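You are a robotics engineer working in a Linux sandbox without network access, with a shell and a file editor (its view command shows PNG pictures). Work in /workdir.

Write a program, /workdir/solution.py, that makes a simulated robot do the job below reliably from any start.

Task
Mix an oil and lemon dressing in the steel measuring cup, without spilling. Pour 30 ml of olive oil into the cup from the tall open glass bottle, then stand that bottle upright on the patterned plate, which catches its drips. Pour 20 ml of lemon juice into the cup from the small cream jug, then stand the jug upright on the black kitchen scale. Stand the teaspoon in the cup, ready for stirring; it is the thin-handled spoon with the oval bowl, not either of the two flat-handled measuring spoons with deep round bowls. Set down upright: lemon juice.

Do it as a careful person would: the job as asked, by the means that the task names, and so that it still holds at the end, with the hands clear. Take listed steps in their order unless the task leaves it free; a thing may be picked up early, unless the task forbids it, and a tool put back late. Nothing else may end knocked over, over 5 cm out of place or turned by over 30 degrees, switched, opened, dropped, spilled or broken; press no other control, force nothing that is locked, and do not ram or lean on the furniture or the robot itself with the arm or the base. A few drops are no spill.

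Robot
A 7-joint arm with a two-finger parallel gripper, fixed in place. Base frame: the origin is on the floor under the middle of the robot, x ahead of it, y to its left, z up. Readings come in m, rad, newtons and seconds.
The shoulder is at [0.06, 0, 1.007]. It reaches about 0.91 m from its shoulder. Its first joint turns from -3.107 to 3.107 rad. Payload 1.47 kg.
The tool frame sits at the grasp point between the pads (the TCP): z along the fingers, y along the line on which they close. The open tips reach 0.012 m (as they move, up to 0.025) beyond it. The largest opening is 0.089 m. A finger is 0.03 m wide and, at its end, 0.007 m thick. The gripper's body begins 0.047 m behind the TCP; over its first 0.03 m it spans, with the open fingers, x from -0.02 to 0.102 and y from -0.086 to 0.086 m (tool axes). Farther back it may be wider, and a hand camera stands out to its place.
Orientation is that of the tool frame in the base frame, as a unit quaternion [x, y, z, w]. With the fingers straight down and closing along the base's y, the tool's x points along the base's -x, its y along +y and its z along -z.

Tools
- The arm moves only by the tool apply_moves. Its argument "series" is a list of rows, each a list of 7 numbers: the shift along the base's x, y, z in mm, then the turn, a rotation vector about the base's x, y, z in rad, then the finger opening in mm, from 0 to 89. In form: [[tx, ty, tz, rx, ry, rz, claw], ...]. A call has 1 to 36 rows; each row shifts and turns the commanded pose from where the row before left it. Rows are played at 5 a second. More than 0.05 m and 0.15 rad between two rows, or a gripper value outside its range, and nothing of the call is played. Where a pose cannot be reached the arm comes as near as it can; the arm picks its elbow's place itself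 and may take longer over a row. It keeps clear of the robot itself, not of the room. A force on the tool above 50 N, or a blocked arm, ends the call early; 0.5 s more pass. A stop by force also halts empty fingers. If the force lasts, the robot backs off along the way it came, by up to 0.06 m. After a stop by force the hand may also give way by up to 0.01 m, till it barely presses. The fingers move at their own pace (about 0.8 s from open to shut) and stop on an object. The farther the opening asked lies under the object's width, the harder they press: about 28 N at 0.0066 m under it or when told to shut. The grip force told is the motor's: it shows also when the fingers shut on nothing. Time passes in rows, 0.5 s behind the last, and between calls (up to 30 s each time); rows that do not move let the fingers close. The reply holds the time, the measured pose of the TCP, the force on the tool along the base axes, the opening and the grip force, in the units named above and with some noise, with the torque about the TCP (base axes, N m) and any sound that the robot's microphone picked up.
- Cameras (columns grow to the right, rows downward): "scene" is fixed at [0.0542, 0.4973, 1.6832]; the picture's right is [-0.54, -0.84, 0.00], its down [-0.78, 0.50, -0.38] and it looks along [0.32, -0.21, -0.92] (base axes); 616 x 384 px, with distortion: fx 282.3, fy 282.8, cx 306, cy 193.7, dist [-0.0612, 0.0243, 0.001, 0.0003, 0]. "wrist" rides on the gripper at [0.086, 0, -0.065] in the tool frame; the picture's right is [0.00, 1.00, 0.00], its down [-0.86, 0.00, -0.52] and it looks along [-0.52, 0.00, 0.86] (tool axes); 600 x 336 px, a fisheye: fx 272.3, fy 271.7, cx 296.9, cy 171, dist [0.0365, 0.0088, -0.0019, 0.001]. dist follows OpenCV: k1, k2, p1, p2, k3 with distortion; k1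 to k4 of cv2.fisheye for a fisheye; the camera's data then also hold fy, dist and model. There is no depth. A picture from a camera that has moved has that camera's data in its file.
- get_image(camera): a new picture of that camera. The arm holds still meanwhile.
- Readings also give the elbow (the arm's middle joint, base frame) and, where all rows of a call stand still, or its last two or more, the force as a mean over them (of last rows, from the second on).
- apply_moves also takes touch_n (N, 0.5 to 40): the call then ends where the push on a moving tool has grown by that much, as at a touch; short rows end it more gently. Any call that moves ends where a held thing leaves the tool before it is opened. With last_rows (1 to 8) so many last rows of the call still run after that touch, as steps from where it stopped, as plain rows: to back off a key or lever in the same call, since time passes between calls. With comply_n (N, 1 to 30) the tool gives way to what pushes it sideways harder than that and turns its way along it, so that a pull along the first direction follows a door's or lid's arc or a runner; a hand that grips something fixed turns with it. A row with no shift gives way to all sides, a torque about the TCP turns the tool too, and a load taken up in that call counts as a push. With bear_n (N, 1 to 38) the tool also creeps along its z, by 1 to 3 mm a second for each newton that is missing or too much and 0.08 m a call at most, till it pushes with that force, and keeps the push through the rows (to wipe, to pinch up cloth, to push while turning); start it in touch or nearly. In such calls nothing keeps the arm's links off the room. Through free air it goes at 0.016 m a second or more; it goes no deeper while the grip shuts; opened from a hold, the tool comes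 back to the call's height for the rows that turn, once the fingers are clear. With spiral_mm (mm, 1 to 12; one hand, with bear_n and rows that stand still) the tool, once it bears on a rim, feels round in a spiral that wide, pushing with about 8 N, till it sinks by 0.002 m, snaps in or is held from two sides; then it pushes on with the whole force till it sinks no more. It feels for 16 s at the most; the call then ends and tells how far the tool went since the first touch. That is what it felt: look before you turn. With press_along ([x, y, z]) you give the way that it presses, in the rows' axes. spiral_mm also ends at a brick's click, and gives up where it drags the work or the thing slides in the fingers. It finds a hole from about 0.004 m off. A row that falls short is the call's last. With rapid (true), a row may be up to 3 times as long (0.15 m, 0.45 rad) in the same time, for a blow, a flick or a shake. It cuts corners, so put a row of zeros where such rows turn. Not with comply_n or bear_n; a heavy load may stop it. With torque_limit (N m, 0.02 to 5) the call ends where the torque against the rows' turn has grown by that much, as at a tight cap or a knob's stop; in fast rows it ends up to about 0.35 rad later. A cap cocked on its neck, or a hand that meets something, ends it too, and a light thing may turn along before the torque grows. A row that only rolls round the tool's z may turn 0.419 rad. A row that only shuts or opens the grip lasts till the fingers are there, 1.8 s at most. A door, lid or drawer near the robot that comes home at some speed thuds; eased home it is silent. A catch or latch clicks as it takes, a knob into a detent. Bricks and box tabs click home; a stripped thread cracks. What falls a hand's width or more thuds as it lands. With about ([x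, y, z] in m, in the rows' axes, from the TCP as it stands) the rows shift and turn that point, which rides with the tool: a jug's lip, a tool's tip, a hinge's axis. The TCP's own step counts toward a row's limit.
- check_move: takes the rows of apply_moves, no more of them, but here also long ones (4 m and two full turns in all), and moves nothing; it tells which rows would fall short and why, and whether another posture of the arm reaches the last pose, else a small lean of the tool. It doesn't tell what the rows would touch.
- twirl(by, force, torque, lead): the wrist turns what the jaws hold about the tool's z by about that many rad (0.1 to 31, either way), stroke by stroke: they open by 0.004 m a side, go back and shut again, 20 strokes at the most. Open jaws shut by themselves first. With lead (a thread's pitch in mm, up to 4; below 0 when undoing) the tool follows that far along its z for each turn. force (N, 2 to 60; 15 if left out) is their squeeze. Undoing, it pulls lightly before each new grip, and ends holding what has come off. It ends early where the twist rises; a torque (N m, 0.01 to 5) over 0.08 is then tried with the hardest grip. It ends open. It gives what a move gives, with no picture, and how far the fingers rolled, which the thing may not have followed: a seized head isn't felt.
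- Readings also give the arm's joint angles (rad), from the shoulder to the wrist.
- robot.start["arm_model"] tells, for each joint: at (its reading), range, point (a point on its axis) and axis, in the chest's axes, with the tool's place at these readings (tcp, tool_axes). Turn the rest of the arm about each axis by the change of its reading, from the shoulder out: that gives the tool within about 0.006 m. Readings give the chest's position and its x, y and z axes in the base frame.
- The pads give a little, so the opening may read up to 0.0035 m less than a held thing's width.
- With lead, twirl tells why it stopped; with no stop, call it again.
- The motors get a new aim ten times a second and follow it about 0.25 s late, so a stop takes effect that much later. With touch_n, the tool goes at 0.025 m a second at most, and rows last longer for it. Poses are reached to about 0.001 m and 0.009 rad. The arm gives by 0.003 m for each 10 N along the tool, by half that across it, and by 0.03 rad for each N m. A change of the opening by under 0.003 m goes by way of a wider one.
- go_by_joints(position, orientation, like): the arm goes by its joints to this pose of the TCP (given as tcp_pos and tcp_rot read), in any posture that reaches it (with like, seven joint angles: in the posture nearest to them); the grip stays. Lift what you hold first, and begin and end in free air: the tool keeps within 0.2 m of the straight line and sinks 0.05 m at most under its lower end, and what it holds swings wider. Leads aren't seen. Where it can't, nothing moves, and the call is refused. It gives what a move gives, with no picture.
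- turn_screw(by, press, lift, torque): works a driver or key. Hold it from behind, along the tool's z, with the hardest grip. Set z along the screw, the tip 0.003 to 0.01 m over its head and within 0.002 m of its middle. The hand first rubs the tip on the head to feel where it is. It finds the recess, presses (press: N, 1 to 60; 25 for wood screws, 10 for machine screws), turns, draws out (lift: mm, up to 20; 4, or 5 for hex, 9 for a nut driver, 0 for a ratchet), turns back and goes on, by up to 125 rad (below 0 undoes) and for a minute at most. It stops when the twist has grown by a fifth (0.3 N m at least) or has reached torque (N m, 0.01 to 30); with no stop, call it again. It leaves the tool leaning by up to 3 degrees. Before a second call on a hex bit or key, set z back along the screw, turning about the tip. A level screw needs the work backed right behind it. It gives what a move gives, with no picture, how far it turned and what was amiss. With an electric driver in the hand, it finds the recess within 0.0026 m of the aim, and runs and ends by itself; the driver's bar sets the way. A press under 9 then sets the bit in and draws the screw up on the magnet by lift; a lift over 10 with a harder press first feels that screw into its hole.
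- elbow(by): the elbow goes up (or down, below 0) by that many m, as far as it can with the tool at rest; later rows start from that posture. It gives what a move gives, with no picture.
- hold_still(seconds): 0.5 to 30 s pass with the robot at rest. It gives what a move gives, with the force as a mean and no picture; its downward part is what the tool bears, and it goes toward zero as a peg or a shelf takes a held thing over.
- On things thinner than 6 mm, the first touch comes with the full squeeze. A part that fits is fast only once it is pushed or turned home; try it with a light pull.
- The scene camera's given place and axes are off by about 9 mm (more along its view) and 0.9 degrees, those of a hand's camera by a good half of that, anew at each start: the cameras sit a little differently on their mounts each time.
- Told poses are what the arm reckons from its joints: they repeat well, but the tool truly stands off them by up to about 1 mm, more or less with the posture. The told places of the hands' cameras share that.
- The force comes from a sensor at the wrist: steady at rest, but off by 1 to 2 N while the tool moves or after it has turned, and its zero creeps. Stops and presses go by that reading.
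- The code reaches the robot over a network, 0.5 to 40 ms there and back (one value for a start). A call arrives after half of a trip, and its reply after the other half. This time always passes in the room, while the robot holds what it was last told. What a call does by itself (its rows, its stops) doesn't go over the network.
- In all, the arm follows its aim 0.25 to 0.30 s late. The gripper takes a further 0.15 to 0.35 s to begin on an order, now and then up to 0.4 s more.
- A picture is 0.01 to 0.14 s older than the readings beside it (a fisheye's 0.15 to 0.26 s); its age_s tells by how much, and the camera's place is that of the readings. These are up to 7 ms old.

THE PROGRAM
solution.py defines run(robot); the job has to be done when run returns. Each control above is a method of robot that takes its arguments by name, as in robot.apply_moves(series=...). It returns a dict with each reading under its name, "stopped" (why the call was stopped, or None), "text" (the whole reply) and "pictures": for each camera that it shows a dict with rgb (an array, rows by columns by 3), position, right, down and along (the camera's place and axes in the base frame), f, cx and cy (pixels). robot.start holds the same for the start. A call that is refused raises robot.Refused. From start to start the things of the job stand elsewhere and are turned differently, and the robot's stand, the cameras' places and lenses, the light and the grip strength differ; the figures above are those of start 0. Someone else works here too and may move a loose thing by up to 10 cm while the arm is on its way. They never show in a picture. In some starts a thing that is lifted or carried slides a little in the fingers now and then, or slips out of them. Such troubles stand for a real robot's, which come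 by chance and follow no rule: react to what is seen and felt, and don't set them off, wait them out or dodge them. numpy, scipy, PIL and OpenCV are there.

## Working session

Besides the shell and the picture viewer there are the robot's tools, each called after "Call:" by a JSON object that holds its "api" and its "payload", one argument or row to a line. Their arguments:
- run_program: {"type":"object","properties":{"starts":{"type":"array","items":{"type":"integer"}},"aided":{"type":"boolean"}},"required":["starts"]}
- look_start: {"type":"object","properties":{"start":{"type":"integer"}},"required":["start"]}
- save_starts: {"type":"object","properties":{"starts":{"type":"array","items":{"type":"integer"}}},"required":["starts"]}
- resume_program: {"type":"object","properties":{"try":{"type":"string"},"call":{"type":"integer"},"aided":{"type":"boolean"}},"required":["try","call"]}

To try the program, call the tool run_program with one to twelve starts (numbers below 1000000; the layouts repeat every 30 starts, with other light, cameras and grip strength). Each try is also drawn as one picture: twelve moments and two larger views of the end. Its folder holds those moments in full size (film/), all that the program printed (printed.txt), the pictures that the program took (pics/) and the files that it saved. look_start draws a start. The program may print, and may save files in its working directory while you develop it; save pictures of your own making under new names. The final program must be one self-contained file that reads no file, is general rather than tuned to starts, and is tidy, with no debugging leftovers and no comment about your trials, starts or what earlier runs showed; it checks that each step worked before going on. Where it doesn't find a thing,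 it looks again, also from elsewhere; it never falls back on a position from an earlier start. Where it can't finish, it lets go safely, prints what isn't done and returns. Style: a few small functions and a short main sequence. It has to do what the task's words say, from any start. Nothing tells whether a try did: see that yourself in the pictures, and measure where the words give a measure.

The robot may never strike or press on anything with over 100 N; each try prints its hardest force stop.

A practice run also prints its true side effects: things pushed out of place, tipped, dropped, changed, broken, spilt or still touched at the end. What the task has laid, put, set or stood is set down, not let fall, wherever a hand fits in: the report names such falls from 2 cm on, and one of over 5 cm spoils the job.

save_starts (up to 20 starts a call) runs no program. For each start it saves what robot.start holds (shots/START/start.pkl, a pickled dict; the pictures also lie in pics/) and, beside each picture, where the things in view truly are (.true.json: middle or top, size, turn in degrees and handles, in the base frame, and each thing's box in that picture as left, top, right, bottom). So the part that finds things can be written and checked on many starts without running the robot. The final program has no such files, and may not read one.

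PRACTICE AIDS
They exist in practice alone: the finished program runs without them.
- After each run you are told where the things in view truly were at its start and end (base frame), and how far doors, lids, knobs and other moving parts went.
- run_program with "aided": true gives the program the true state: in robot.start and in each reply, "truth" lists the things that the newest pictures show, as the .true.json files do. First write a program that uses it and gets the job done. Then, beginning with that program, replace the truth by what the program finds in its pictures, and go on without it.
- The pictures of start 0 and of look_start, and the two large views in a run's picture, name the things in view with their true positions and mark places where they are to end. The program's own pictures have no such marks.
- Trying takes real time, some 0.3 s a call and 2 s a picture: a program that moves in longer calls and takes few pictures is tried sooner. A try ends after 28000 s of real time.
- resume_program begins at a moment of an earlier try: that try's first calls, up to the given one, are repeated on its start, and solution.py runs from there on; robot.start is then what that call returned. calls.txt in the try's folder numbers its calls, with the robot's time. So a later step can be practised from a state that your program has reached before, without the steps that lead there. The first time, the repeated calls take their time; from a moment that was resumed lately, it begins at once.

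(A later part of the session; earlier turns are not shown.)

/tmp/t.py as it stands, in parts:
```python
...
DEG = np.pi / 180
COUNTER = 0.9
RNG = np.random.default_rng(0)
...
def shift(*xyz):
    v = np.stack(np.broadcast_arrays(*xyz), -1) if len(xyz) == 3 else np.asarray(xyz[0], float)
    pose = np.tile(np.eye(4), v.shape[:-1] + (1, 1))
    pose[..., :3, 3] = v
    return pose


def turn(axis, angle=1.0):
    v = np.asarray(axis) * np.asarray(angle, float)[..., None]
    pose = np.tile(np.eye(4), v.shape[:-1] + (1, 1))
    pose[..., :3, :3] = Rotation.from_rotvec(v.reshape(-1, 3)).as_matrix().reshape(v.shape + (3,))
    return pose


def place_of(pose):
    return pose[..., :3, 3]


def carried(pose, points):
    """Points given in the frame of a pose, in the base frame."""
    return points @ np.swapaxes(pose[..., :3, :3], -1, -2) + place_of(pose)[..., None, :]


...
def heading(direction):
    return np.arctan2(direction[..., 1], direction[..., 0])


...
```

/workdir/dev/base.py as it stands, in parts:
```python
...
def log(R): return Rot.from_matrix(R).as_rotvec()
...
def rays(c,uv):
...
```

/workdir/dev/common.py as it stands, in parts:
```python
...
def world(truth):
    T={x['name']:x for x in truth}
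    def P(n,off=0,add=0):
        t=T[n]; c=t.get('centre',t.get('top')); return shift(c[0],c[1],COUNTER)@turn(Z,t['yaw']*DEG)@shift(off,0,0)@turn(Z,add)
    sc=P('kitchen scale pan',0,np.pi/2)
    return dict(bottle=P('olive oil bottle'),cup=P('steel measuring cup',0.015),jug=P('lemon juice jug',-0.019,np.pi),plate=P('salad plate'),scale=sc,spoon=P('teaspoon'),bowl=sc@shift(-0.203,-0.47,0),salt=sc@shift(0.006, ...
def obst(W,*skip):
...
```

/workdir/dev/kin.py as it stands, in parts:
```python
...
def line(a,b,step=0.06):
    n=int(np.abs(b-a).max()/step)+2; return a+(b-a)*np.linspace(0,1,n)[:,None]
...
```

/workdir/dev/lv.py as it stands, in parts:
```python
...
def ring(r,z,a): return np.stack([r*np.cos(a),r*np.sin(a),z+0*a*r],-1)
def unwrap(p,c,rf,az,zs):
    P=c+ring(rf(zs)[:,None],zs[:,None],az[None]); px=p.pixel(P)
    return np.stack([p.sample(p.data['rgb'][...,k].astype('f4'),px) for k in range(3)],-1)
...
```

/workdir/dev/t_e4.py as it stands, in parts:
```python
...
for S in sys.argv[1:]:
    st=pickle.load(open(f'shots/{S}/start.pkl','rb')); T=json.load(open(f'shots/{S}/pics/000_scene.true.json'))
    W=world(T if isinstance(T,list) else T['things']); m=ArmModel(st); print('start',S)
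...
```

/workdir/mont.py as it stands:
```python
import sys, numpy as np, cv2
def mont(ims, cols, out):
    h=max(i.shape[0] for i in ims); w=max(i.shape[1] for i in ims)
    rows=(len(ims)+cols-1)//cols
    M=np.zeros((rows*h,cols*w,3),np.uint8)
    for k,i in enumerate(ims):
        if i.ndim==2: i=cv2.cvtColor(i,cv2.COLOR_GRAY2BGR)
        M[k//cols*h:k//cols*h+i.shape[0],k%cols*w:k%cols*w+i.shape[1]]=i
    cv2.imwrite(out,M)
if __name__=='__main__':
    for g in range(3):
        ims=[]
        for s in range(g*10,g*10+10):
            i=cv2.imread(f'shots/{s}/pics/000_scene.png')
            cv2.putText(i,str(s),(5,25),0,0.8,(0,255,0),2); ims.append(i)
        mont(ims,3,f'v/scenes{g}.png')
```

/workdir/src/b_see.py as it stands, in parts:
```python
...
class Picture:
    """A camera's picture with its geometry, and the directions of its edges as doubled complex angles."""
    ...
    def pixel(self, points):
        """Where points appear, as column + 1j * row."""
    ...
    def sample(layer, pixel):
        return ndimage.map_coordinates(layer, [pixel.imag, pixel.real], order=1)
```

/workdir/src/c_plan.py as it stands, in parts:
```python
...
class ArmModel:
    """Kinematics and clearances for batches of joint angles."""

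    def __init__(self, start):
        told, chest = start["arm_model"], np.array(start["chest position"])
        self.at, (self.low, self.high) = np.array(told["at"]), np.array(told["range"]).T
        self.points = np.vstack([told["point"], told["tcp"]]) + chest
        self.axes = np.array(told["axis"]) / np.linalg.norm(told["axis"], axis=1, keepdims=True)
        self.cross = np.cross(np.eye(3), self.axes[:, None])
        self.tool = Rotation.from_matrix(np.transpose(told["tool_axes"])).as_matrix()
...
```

View /workdir/v/a.png

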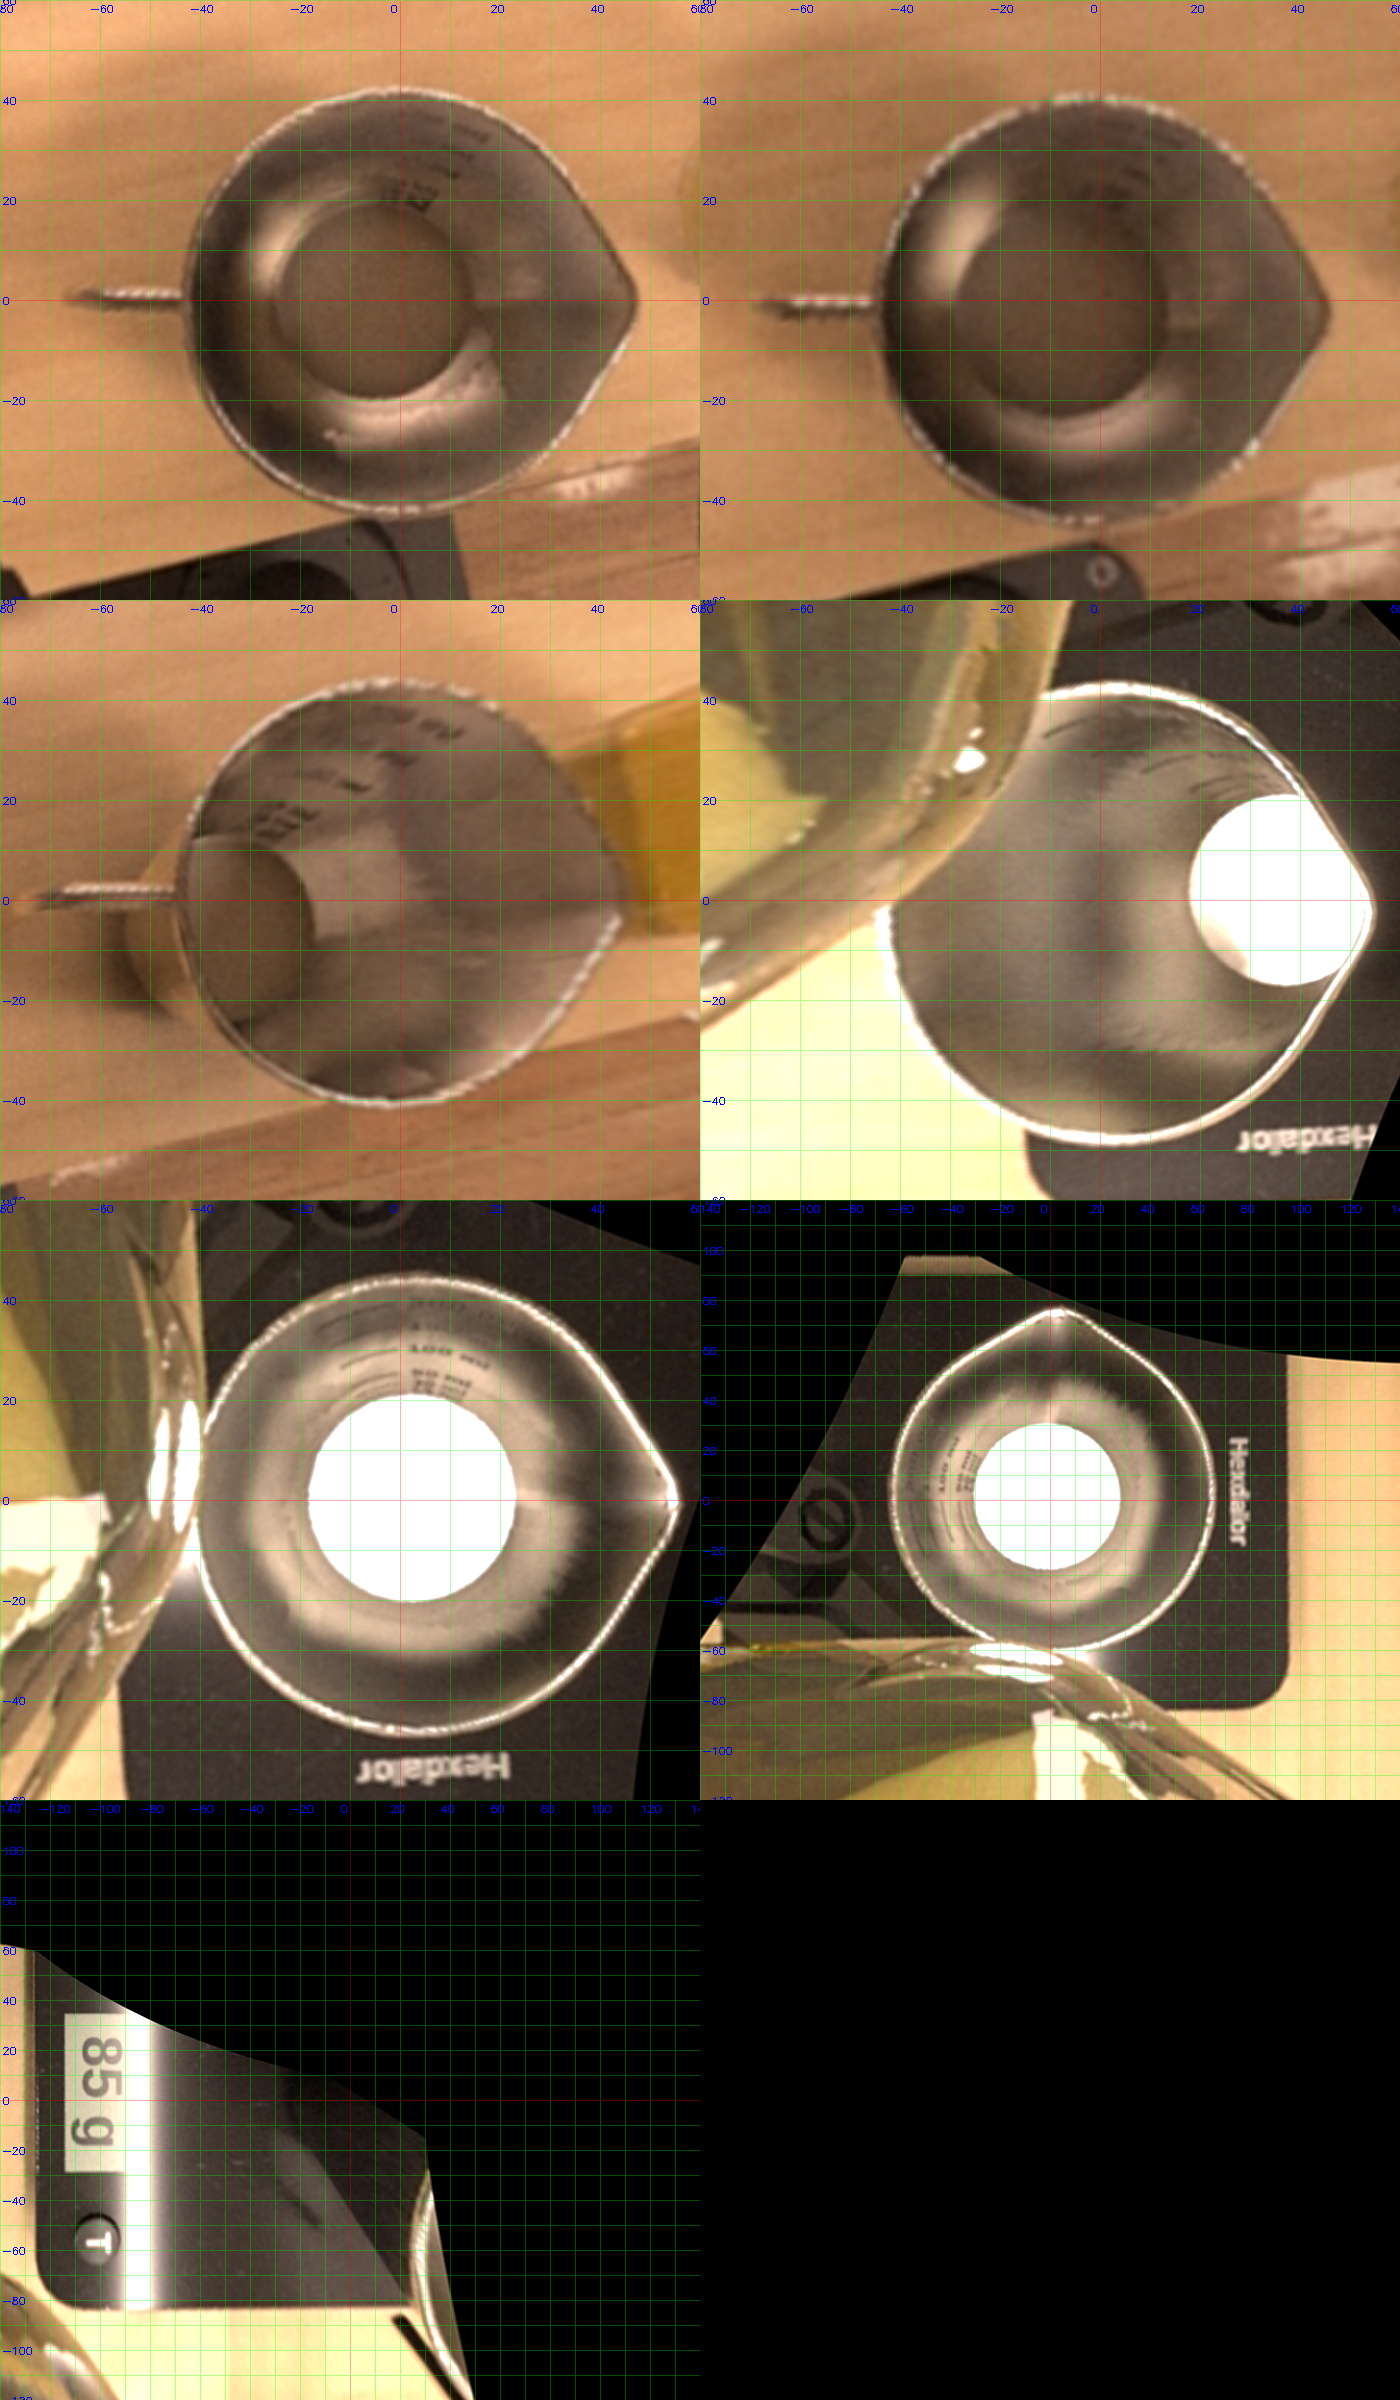

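```bash
cd /workdir; cat > dev/lv4.py <<'E'
exec(open('dev/lv.py').read().split("if __name__")[0])
cols=[]
for run,c,yaw,G in (('008_start1',(0.7488,-0.002,0.918),87,(85,88,97,106,117,130,144)),('008_start25',(0.5239,-0.5273,0.918),58,(85,87,96,98,101,112,121))):
    d=pickle.load(open(f'runs/{run}/e.pkl','rb')); ims=[]; ims2=[]
    for s,g in zip([s for s in d['shots'] if s['tag'].startswith('side')],G):
        p=Picture(s); c0=np.array(c)
        a=np.linspace(0.7,2*np.pi-0.7,80)+yaw*DEG
        def sc(v,lv):
            P=c0+v[:,None]+ring(0.0415,0.0645,a); px=p.pixel(P); t=p.pixel(P+1e-4*np.c_[-np.sin(a),np.cos(a),0*a])-px
            return -(p.sample(p.edges[lv],px)*np.conj(t/abs(t))**2).real.mean(1)
        v=np.zeros(3)
        for lv,sg in ((0,0.008),(0,0.003),(0,0.002),(1,0.001),(1,0.0005),(1,0.0002)):
            V=v+RNG.normal(0,sg,(1500,3)); V[0]=v; S=sc(V,lv); v=V[S.argmax()]
        az=heading(c0-p.position)+np.linspace(-75,75,400)*DEG; zs=np.arange(0.032,-0.008,-0.00025)
        im=unwrap(p,c0+v,lambda z:0.0271+(z-0.001)*0.2206,az,zs)
        hs=np.arange(0,0.04,1e-5); r=0.0271+hs*0.2206; Vol=np.pi/3*hs*(0.0271**2+0.0271*r+r*r)*1e6; h=np.interp((g-85)/0.91,Vol,hs)+0.001
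        print(g,v,S.max(),h)
        L=np.log(im+10); ch=np.stack([128+(L[...,1]-L[...,0]+0.15)*700,128+(L[...,1]-L[...,2]-0.2)*400],0).clip(0,255).astype('u1')
        o=np.hstack([np.clip(im[...,::-1]*1.6,0,255).astype('u1')]+[cv2.cvtColor(x,cv2.COLOR_GRAY2BGR) for x in ch])
        o[int((0.032-h)/0.00025),::8]=(0,0,255); o[int(0.031/0.00025),::8]=(255,0,0); ims.append(o)
    cols.append(np.vstack(ims))
cv2.imwrite('v/a.png',np.vstack(cols))
E
python3 dev/lv4.py
```

```text
85 [0.002  0.0131 0.0122] 0.6704479798786511 0.001
88 [-0.0001  0.0118  0.0104] 0.6720986393691286 0.002412560864746486
97 [0.0017 0.0137 0.0117] 0.7438915338236434 0.00646842794841199
106 [0.001  0.0134 0.0118] 0.7286520528573734 0.010282925927227415
117 [0.0019 0.0126 0.0119] 0.7283040887405372 0.014664863109420646
130 [0.0008 0.0105 0.0097] 0.7206652049035729 0.019505395415169977
144 [0.0014 0.0138 0.0117] 0.6796962392032257 0.02437230541050143
85 [-0.0057 -0.0063  0.0085] 0.6800776208864037 0.001
87 [-0.0056 -0.0055  0.0082] 0.682808081474473 0.0019452844667724556
96 [-0.0056 -0.0056  0.0088] 0.7318156138115219 0.006030376785916464
98 [-0.006  -0.0059  0.0084] 0.7503825505945854 0.006903508462049997
101 [-0.0062 -0.0057  0.0081] 0.7418076429069578 0.008191418398653623
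112 [-0.0061 -0.0058  0.009 ] 0.7314355985541571 0.012708419431473602
121 [-0.0061 -0.0059  0.0086] 0.7565401141565641 0.016190578488747533
```

View /workdir/v/a.png

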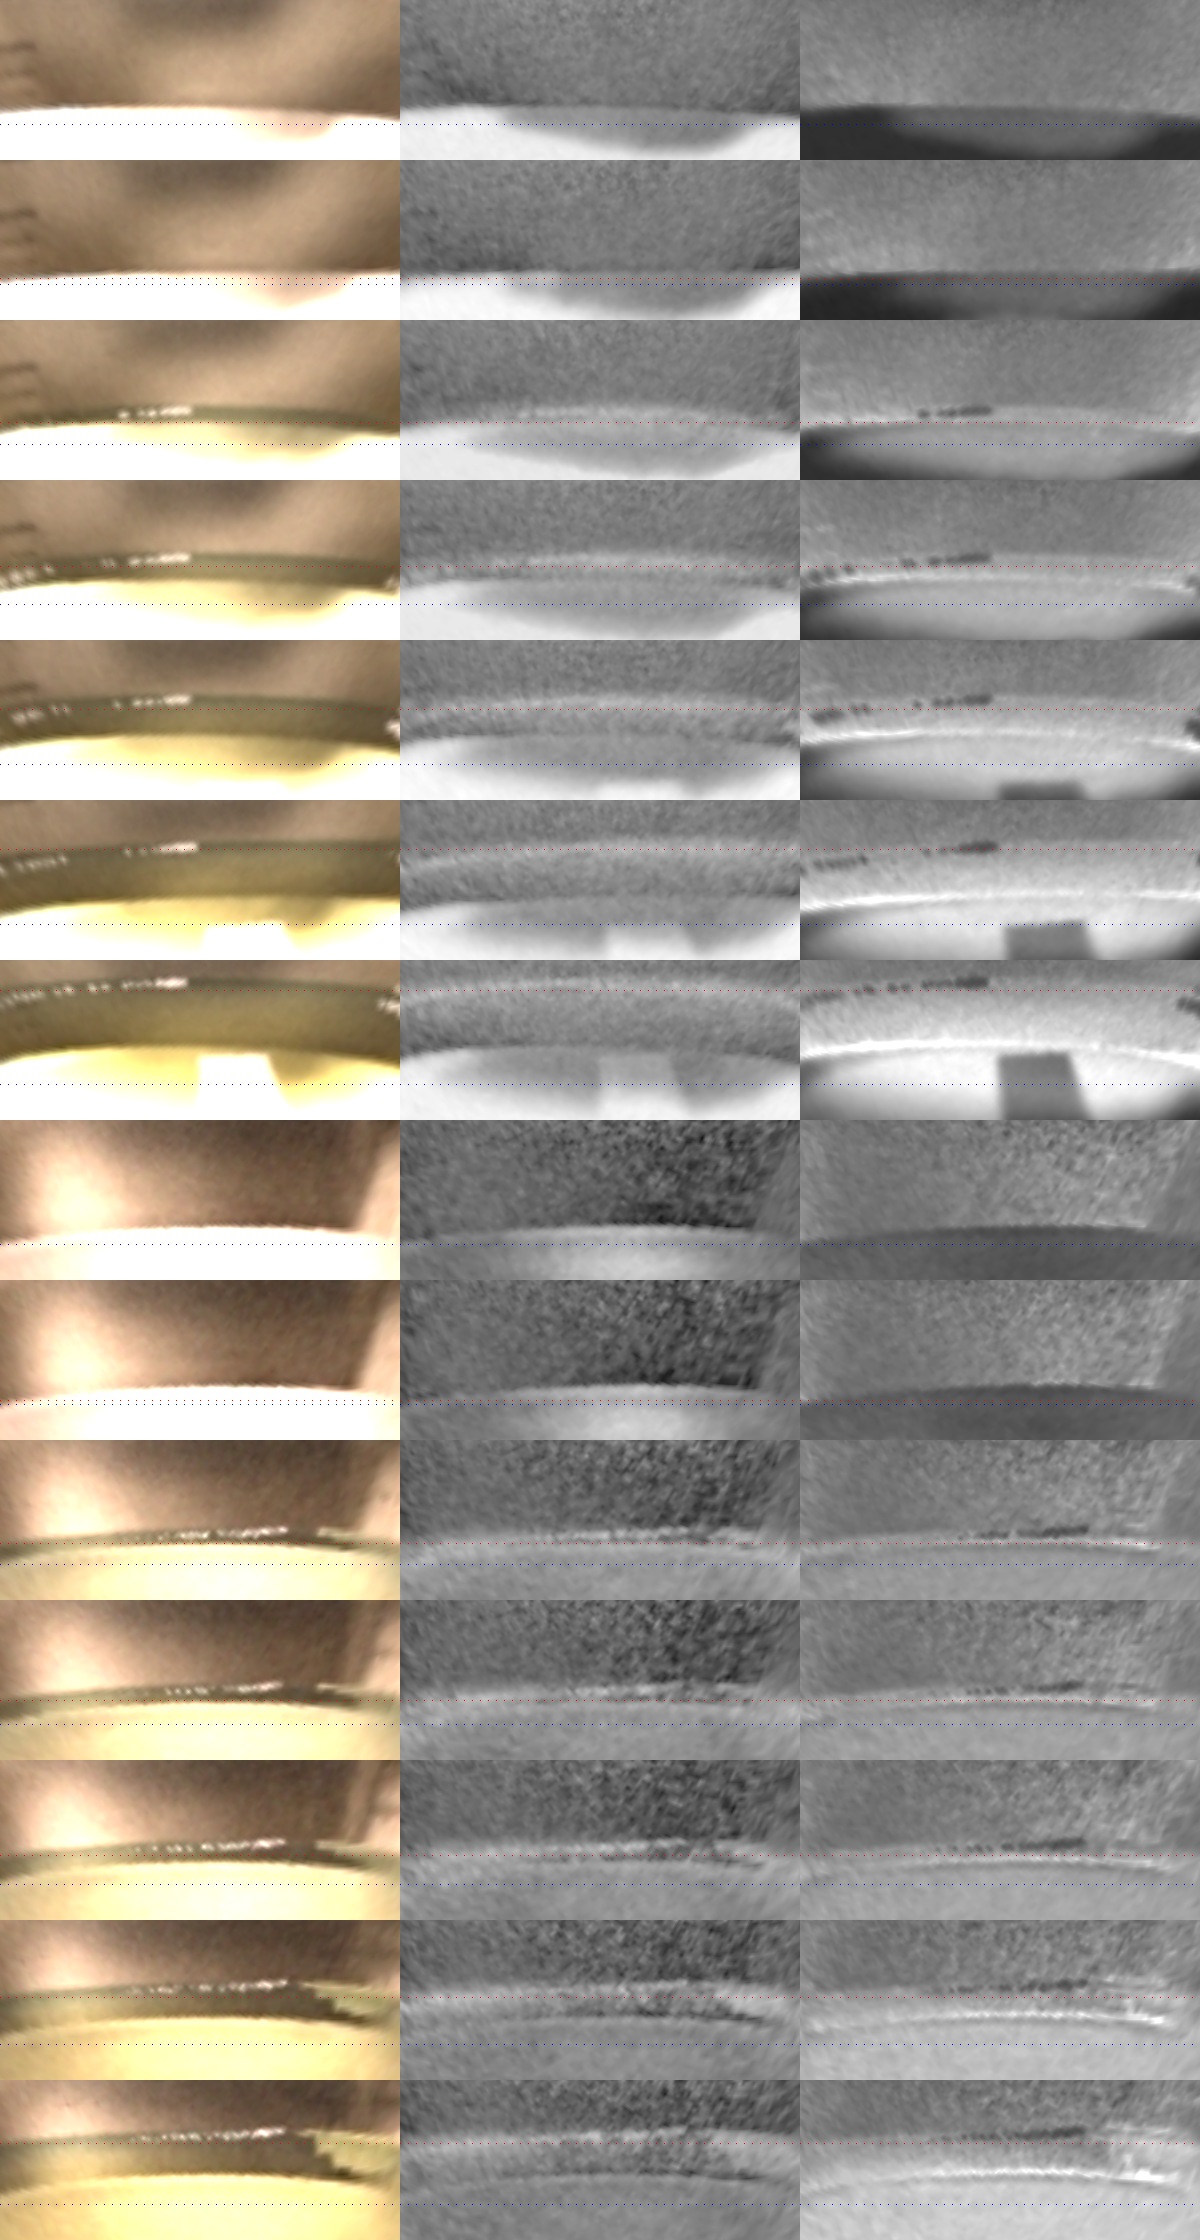

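```bash
cd /workdir; cat > dev/cal0.py <<'E'
exec(open('dev/lv.py').read().split("if __name__")[0])
ims=[]
for S in (0,1,2,3,4,5,6,7,25,26,30,31):
    st=pickle.load(open(f'shots/{S}/start.pkl','rb')); w=st['pictures']['wrist']; s=st['pictures']['scene']
    T=shift(st['tcp_pos'])@turn(Rotation.from_quat(st['tcp_rot']).as_rotvec())
    print(S,w['f'],w['fy'],w['cx'],w['cy'],w['dist'],w['rgb'].shape,'|',s['f'],s['cx'],s['cy'],s['dist'],(np.linalg.inv(T)@np.r_[w['position'],1])[:3],np.array(w['along'])@T[:3,:3],st['tcp_pos'],st['joint angles'])
    i=np.clip(w['rgb'][200:,:,::-1]*1.5,0,255).astype('u1').copy(); i[::20,:]=(0,160,0); i[:,::50]=(0,160,0); cv2.putText(i,str(S),(280,60),0,0.8,(0,0,255),2); ims.append(i)
mont(ims,3,'v/a.png')
E
python3 dev/cal0.py
```

```text
0 272.3 271.7 296.9 171.0 [ 0.0365  0.0088 -0.0019  0.001 ] (336, 600, 3) | 282.3 306.0 193.7 [-0.0612  0.0243  0.001   0.0003  0.    ] [ 0.0867  0.0001 -0.0643] [-0.5164 -0.0001  0.8563] [0.3782, 0.0216, 1.2139] [1.393, -0.698, -0.693, 1.679, -0.468, 1.991, -2.515]
1 272.3 271.7 296.9 171.0 [ 0.0365  0.0088 -0.0019  0.001 ] (336, 600, 3) | 264.1 306.0 193.7 [-0.0612  0.0243  0.001   0.0003  0.    ] [ 0.0865  0.0003 -0.0641] [-0.5164  0.0003  0.8563] [0.2676, -0.1753, 1.2943] [-0.616, -0.374, -0.049, 1.405, -0.021, 2.112, 2.468]
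2 272.3 271.7 296.9 171.0 [ 0.0365  0.0088 -0.0019  0.001 ] (336, 600, 3) | 244.4 306.0 193.7 [-0.0612  0.0243  0.001   0.0003  0.    ] [ 0.0859  0.0002 -0.0643] [-0.5159 -0.0019  0.8567] [0.2325, 0.2202, 1.304] [0.892, -0.325, 0.009, 1.328, 0.003, 2.138, -2.241]
3 272.3 271.7 296.9 171.0 [ 0.0365  0.0088 -0.0019  0.001 ] (336, 600, 3) | 287.7 306.0 193.7 [-0.0612  0.0243  0.001   0.0003  0.    ] [ 0.0868  0.     -0.0639] [-0.5175 -0.001   0.8557] [0.3131, 0.2352, 1.2883] [0.744, -0.161, 0.003, 1.237, 0.002, 2.065, -2.393]
4 272.3 271.7 296.9 171.0 [ 0.0365  0.0088 -0.0019  0.001 ] (336, 600, 3) | 335.4 306.0 193.7 [-0.0612  0.0243  0.001   0.0003  0.    ] [ 0.0863 -0.0003 -0.0642] [-0.5176 -0.0005  0.8556] [0.1105, 0.3008, 1.2782] [1.386, -0.319, 0.012, 1.424, 0.003, 2.037, -1.744]
5 272.3 271.7 296.9 171.0 [ 0.0365  0.0088 -0.0019  0.001 ] (336, 600, 3) | 243.2 306.0 193.7 [-0.0612  0.0243  0.001   0.0003  0.    ] [ 0.0866  0.0002 -0.0642] [-0.5179  0.0011  0.8554] [0.2986, 0.2533, 1.2867] [0.806, -0.159, 0.007, 1.243, 0.0, 2.058, -2.328]
6 272.3 271.7 296.9 171.0 [ 0.0365  0.0088 -0.0019  0.001 ] (336, 600, 3) | 305.9 306.0 193.7 [-0.0612  0.0243  0.001   0.0003  0.    ] [ 0.0865  0.     -0.0642] [-0.516  -0.0009  0.8566] [0.384, -0.0763, 1.2025] [-1.637, -0.721, 0.747, 1.688, 0.511, 1.977, 2.33]
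7 272.3 271.7 296.9 171.0 [ 0.0365  0.0088 -0.0019  0.001 ] (336, 600, 3) | 306.8 306.0 193.7 [-0.0612  0.0243  0.001   0.0003  0.    ] [ 0.0865  0.0003 -0.0646] [-0.5172 -0.0004  0.8558] [0.3282, -0.2141, 1.2421] [-0.597, -0.283, -0.054, 1.518, -0.017, 1.904, 2.484]
25 272.3 271.7 296.9 171.0 [ 0.0365  0.0088 -0.0019  0.001 ] (336, 600, 3) | 303.8 306.0 193.7 [-0.0612  0.0243  0.001   0.0003  0.    ] [ 0.0861 -0.0004 -0.064 ] [-0.5171  0.001   0.8559] [0.1121, -0.3573, 1.2409] [-1.031, -0.239, -0.304, 1.468, -0.075, 1.902, 1.791]
26 272.3 271.7 296.9 171.0 [ 0.0365  0.0088 -0.0019  0.001 ] (336, 600, 3) | 253.8 306.0 193.7 [-0.0612  0.0243  0.001   0.0003  0.    ] [ 0.0861 -0.0001 -0.0641] [-0.5183 -0.0003  0.8552] [0.3465, 0.1137, 1.2432] [1.389, -0.531, -0.574, 1.587, -0.307, 1.991, -2.391]
30 272.3 271.7 296.9 171.0 [ 0.0365  0.0088 -0.0019  0.001 ] (336, 600, 3) | 263.4 306.0 193.7 [-0.0612  0.0243  0.001   0.0003  0.    ] [ 0.0866  0.0002 -0.064 ] [-0.517   0.0004  0.856 ] [0.0932, 0.3067, 1.2735] [1.45, -0.321, 0.007, 1.442, 0.003, 2.021, -1.682]
31 272.3 271.7 296.9 171.0 [ 0.0365  0.0088 -0.0019  0.001 ] (336, 600, 3) | 272.4 306.0 193.7 [-0.0612  0.0243  0.001   0.0003  0.    ] [ 0.0866  0.0002 -0.0638] [-0.516   0.0023  0.8567] [0.3745, 0.1155, 1.2657] [1.613, -0.457, -0.763, 1.395, -0.354, 2.061, -2.41]
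```

View /workdir/v/a.png

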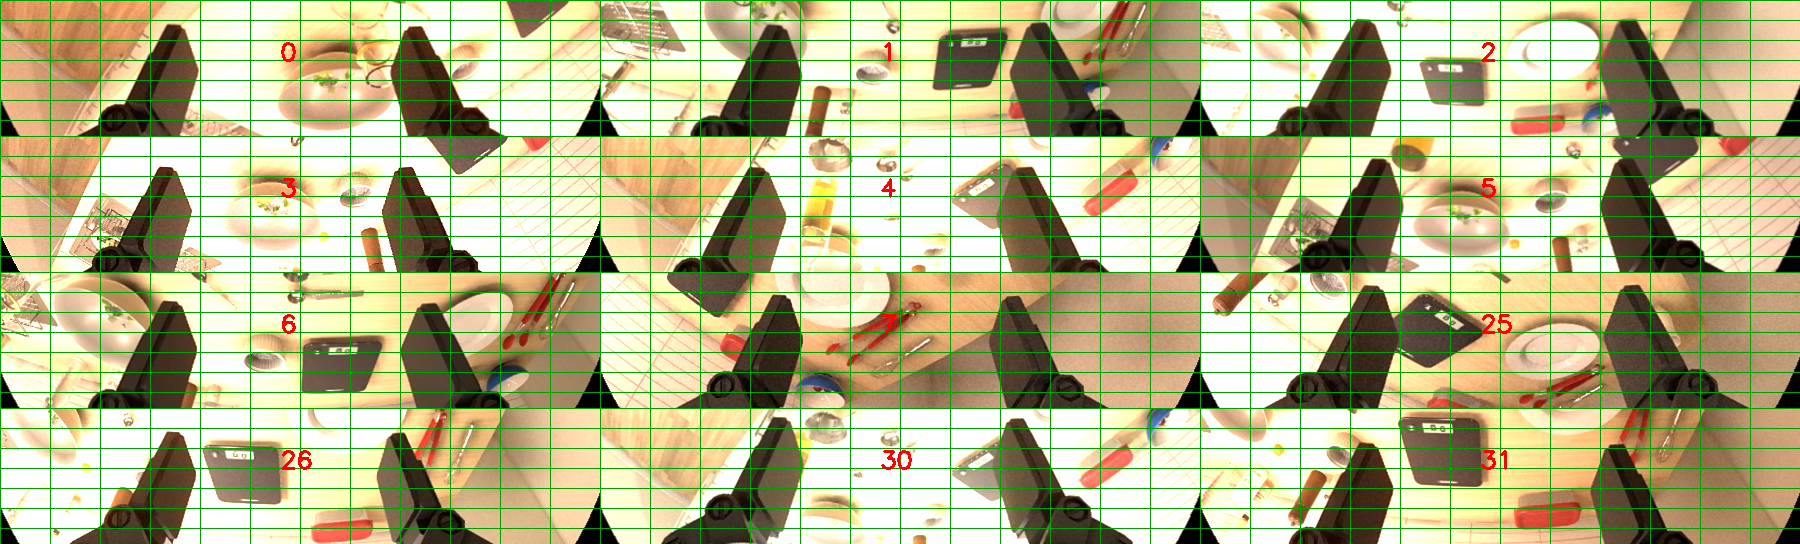

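```bash
cd /workdir; cat > dev/cal1.py <<'E'
exec(open('dev/lv.py').read().split("if __name__")[0])
ims=[]
for S in (0,3):
    st=pickle.load(open(f'shots/{S}/start.pkl','rb')); w=st['pictures']['wrist']
    for x0 in (90,370):
        i=(255*(w['rgb'][215:336,x0:x0+130,::-1]/255.)**0.5).astype('u1'); i=cv2.resize(i,None,fx=7,fy=7,interpolation=cv2.INTER_CUBIC)
        for x in range(x0,x0+130,10): cv2.line(i,((x-x0)*7+3,0),((x-x0)*7+3,900),(0,200,0),1); cv2.putText(i,str(x),((x-x0)*7+4,12),0,0.4,(255,0,0),1)
        for y in range(220,336,10): cv2.line(i,(0,(y-215)*7+3),(999,(y-215)*7+3),(0,200,0),1); cv2.putText(i,str(y),(2,(y-215)*7),0,0.4,(255,0,0),1)
        ims.append(i)
mont(ims,2,'v/a.png')
E
python3 dev/cal1.py
```

```text
(no output)
```

View /workdir/v/a.png

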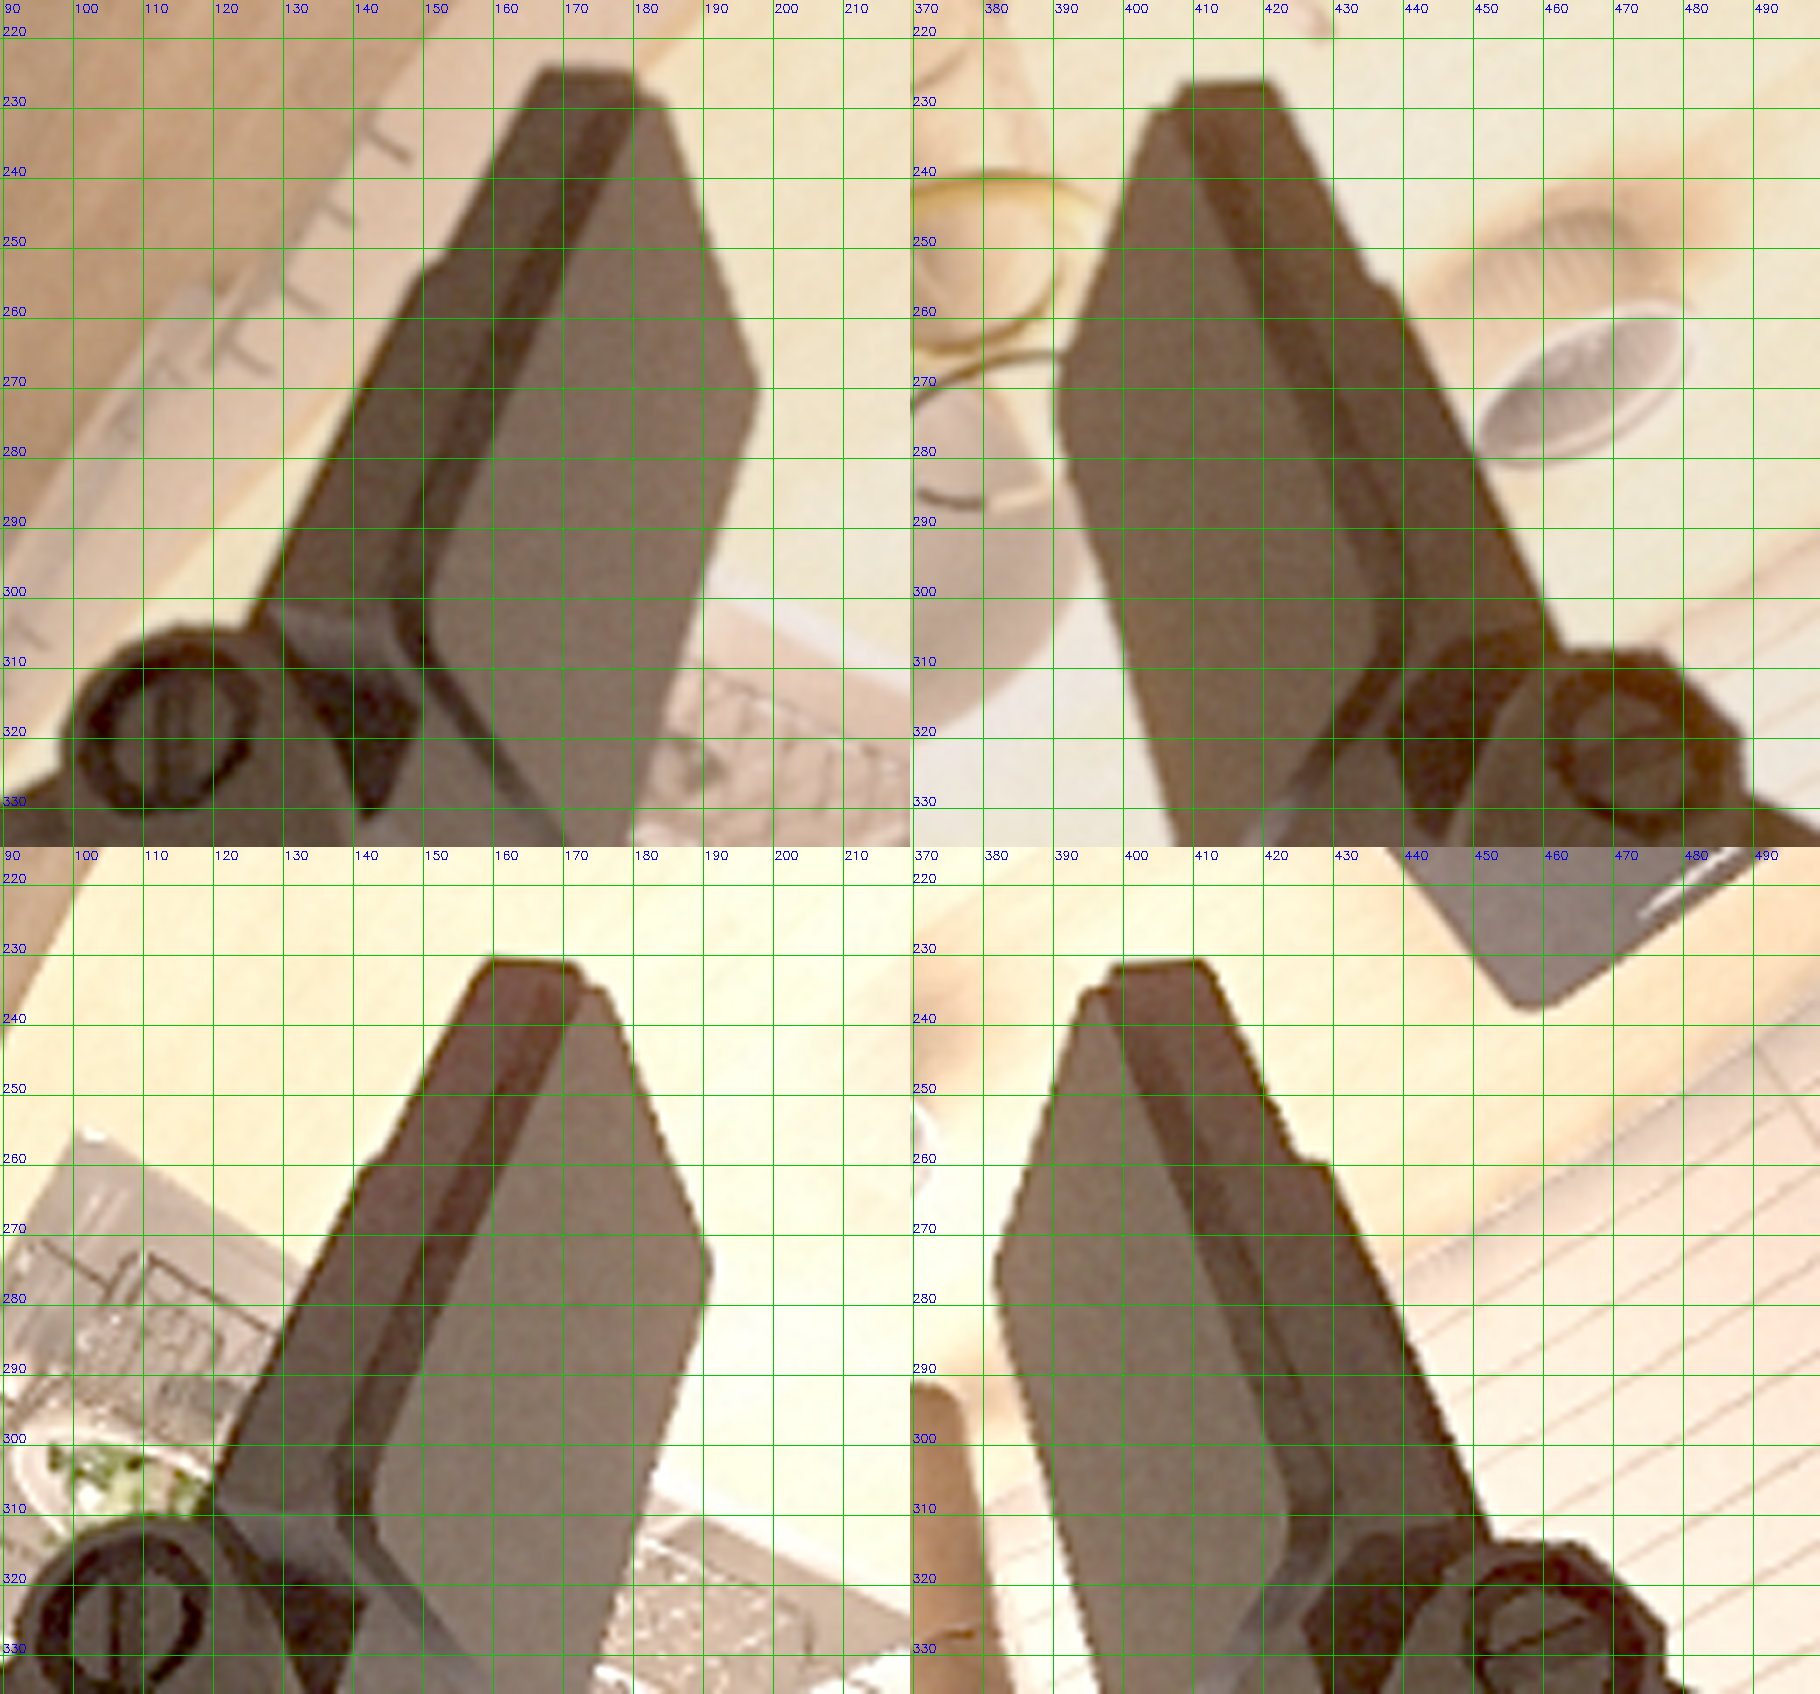

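```bash
cd /workdir; cat > src/b_see.py <<'E'


# ---------------------------------------------------------------- pictures, and outlines fitted to them

class Picture:
    """A camera's picture with its geometry, and the directions of its edges as doubled complex angles.
    What the balls (x, y, z, radius) hide is left out."""

    def __init__(self, data, correction=(0, 0, 0), balls=()):
        self.data, self.axes = data, np.array([data["right"], data["down"], data["along"]]).T
        self.position = np.array(data["position"]) + self.axes @ correction
        self.colour = np.log(cv2.GaussianBlur(data["rgb"].astype(np.float32), (0, 0), 0.7) + 12)
        rows, columns = np.indices(self.colour.shape[:2])
        pixels = columns + 1j * rows
        self.shown = np.abs(pixels - data["cx"] - 1j * data["cy"]) < (1.12 if data["model"] == "fisheye" else 2) * data["f"]
        for *centre, radius in balls:
            size = 1.1 * data["f"] * np.arcsin(min(1, radius / np.linalg.norm(centre - self.position)))
            self.shown &= np.abs(pixels - self.pixel(np.array(centre))) > size
        slope = (cv2.Scharr(self.colour, -1, 1, 0) + 1j * cv2.Scharr(self.colour, -1, 0, 1)) / 32
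        energy = (np.abs(slope) ** 2).sum(2)
        edges = self.shown * (slope ** 2).sum(2) / (energy + 12 * np.median(energy))
        self.edges = [ndimage.gaussian_filter(edges, blur) for blur in (2.0, 1.0, 0.5)]

    def pixel(self, points):
        """Where points appear, as column + 1j * row."""
        x, y, z = np.moveaxis((points - self.position) @ self.axes, -1, 0)
        k, off = self.data["dist"], np.sqrt(x * x + y * y) + 1e-9
        if self.data["model"] == "fisheye":
            t = np.arctan2(off, z)
        else:
            t, k = off / np.maximum(z, 1e-3), (k[0], k[1], k[4], 0)
        t2 = np.minimum(t * t, 2)
        scale = t / off * (1 + t2 * (k[0] + t2 * (k[1] + t2 * (k[2] + t2 * k[3]))))
        return self.data["cx"] + self.data["f"] * scale * x + 1j * (self.data["cy"] + self.data["fy"] * scale * y)

    @staticmethod
    def sample(layer, pixel, order=1):
        return ndimage.map_coordinates(layer, [pixel.imag, pixel.real], order=order)


def spaced(line, spacing):
    """Evenly spaced points along a line of points given in mm, and its direction at each."""
    line = np.array(line, float) / 1000
    steps = np.diff(line, axis=0)
    ends = np.r_[0, np.cumsum(np.linalg.norm(steps, axis=1))]
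    along = np.arange(spacing / 2, ends[-1], spacing)
    leg = np.searchsorted(ends, along) - 1
    direction = steps[leg] / np.diff(ends)[leg, None]
    return line[leg] + direction * (along - ends[leg])[:, None], direction


def ring(radius, height, spout=0.0):
    """A level circle, perhaps drawn out to a spout that far along x."""
    angle = np.linspace(-np.pi, np.pi, 73)
    radius = radius / np.cos(np.maximum(0, np.arccos(radius / max(radius, spout)) - np.abs(angle)))
    return np.c_[radius * np.cos(angle), radius * np.sin(angle), np.full(73, height)]


def mirrored(line):
    return [line, np.array(line) * (1, -1, 1)]


class Shape:
    """The edges of a thing, in mm: lines that always show, and the profile (radius, height) of a round body."""

    def __init__(self, lines, profile=((0, 0), (0, 0)), spacing=0.003):
        self.points, self.directions = (np.vstack(part) for part in zip(*(spaced(line, spacing) for line in lines)))
        self.profile, self.slopes = spaced(profile, spacing)

    def edges(self, poses, eye, every):
        """The edges' points and directions as seen from the eye, and which of them show."""
        points, directions = carried(poses, self.points[::every]), self.directions[::every] @ poses[:, :3, :3].swapaxes(1, 2)
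        (radius, height), (outward, upward) = self.profile[::every].T, self.slopes[::every].T
        x, y, z = np.einsum("nij,ni->jn", poses[:, :3, :3], eye - place_of(poses))[..., None]
        cosine = (radius + outward / upward * (z - height)) / (np.hypot(x, y) + 1e-9)
        parts = [(points, directions, np.ones(points.shape[:2], bool))]
        for side in (-1, 1):
            angle = np.arctan2(y, x) + side * np.arccos(np.clip(cosine, -1, 1))
            out = np.stack([np.cos(angle), np.sin(angle), 0 * angle], -1)
            points = carried(poses, out * radius[:, None] + Z * height[:, None])
            normals = (out * upward[:, None] - Z * outward[:, None]) @ poses[:, :3, :3].swapaxes(1, 2)
            parts.append((points, np.cross(normals, points - eye), np.abs(cosine) < 1))
        return (np.concatenate(part, 1) for part in zip(*parts))

    def match(self, pictures, poses, sharpness=2, every=1):
        """How well the pictures' edges follow the thing's in each pose, from 0 (by chance) to 1."""
        total, count = 0, 0
        for picture in pictures:
            points, directions, shows = self.edges(poses, picture.position, every)
            pixel = picture.pixel(points)
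            way = picture.pixel(points + 1e-4 * directions) - pixel
            found = picture.sample(picture.edges[sharpness], pixel, min(sharpness, 1))
            total = total - (shows * (found * way.conj() / (way + 1e-12)).real).sum(1)
            count = count + (shows & picture.sample(picture.shown, pixel, 0)).sum(1)
        return total / np.maximum(count, 0.5 * shows.sum(1) * len(pictures) ** 0.7)

    def settle(self, pictures, pose, spread, rounds=7):
        """The best matching pose near the given one, and its match.  spread: how far it may be off in
        x, y, z and in its turns about these, all in its own frame."""
        for k in range(rounds):
            change = RNG.normal(0, 1, (300, 6)) * spread * 0.55 ** k
            change[0] = 0
            poses = pose @ shift(change[:, :3]) @ turn(change[:, 3:])
            match = self.match(pictures, poses, min(k // 2, 2), 2 if k < 3 else 1)
            pose = poses[match.argmax()]
        return pose, match.max()
E
cat > dev/vz.py <<'E'
import sys,pickle,json,glob,time; sys.path[:0]=['.','dev']
for f in ('a_geom','b_see','b_things','c_plan'):
    try: exec(open(f'src/{f}.py').read())
    except FileNotFoundError: pass
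from mont import mont
np.set_printoptions(precision=4,suppress=True,linewidth=170)
def tool_of(r): return shift(r['tcp_pos'])@turn(Rotation.from_quat(r['tcp_rot']).as_rotvec())
def overlay(p,items,k=1,gain=1.0,centre=None,half=70):
    im=np.clip(p.data['rgb'][...,::-1]*gain,0,255).astype('u1'); o=0
    if centre is not None:
        c=p.pixel(np.array(centre)); u,v=int(np.clip(c.real,-100,700)),int(np.clip(c.imag,-100,480)); im=cv2.copyMakeBorder(im,300,300,300,300,0)[v-half+300:v+half+300,u-half+300:u+half+300]; o=(u-half)+1j*(v-half)
    im=cv2.resize(im,None,fx=k,fy=k,interpolation=cv2.INTER_CUBIC)
    for sh,pose,col in items:
        P,D,ok=sh.edges(pose[None],p.position,1)
        for z in (p.pixel(P[ok])-o+0.5+0.5j)*k-0.5-0.5j:
            if abs(z)<1e4: cv2.circle(im,(int(round(z.real)),int(round(z.imag))),1 if k>1.5 else 0,col,-1)
    return im
def truth_poses(truth):
    T={x['name']:x for x in truth}; out={}
    for key,n,off,add in (('bottle','olive oil bottle',0,0),('cup','steel measuring cup',0.015,0),('jug','lemon juice jug',-0.019,np.pi),('plate','salad plate',0,0),('scale','kitchen scale pan',0,np.pi/2),('spoon','teaspoon',0,0),('salt','salt dish',0,0),('big','big measuring spoon',0,0),('small','small measuring spoon',0,0)):
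        if n in T:
            t=T[n]; c=t.get('centre',t.get('top')); z=t['foot_top_z'][0] if 'foot_top_z' in t and key!='scale' else COUNTER
            out[key]=shift(c[0],c[1],z)@turn(Z,t['yaw']*DEG)@shift(off,0,0)@turn(Z,add)
    if 'kitchen scale' in T and 'scale' not in out:
        t=T['kitchen scale']; out['scale']=shift(*t['centre'][:2],COUNTER)@turn(Z,t['yaw']*DEG+np.pi/2)@shift(0.018,0,0)
    return out
E
cat > dev/cal2.py <<'E'
exec(open('dev/vz.py').read())
from base import rays
st=pickle.load(open('shots/0/start.pkl','rb')); w=st['pictures']['wrist']; T=tool_of(st); Ti=np.linalg.inv(T)
o=(Ti@np.r_[w['position'],1])[:3]
def bp(uv,ax,val):
    d=Ti[:3,:3]@rays(w,np.array(uv,float)); return o+d*(val-o[ax])/d[ax]
for L,R in (((184.3,229),(403.7,230.5)),((198,270),(390.5,271)),((179.5,335),(407.5,335)),((151,303),(436,305))):
    print('pad',bp(L,1,-0.0445),bp(R,1,0.0445))
for L,R in (((179.5,224.3),(408.5,226.2)),((166.7,224),(421.3,226)),((153,251),(435,254)),((149.5,253.5),(438.5,255.5)),((125,303),(462,306))):
    print('top',bp(L,0,0.015),bp(R,0,0.015))
E
python3 dev/cal2.py
```

```text
pad [ 0.0148 -0.0445  0.0103] [0.0105 0.0445 0.014 ]
pad [-0.0101 -0.0445  0.0095] [-0.0156  0.0445  0.0134]
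pad [-0.0115 -0.0445 -0.0225] [-0.0173  0.0445 -0.0196]
pad [ 0.0157 -0.0445 -0.025 ] [ 0.0119  0.0445 -0.0232]
top [ 0.015  -0.0474  0.0127] [0.015  0.0448 0.0118]
top [ 0.015  -0.0532  0.0124] [0.015  0.0504 0.0115]
top [ 0.015  -0.0531 -0.0028] [ 0.015   0.0503 -0.004 ]
top [ 0.015  -0.054  -0.0042] [ 0.015   0.0515 -0.0049]
top [ 0.015  -0.0541 -0.0263] [ 0.015   0.0515 -0.0268]
```

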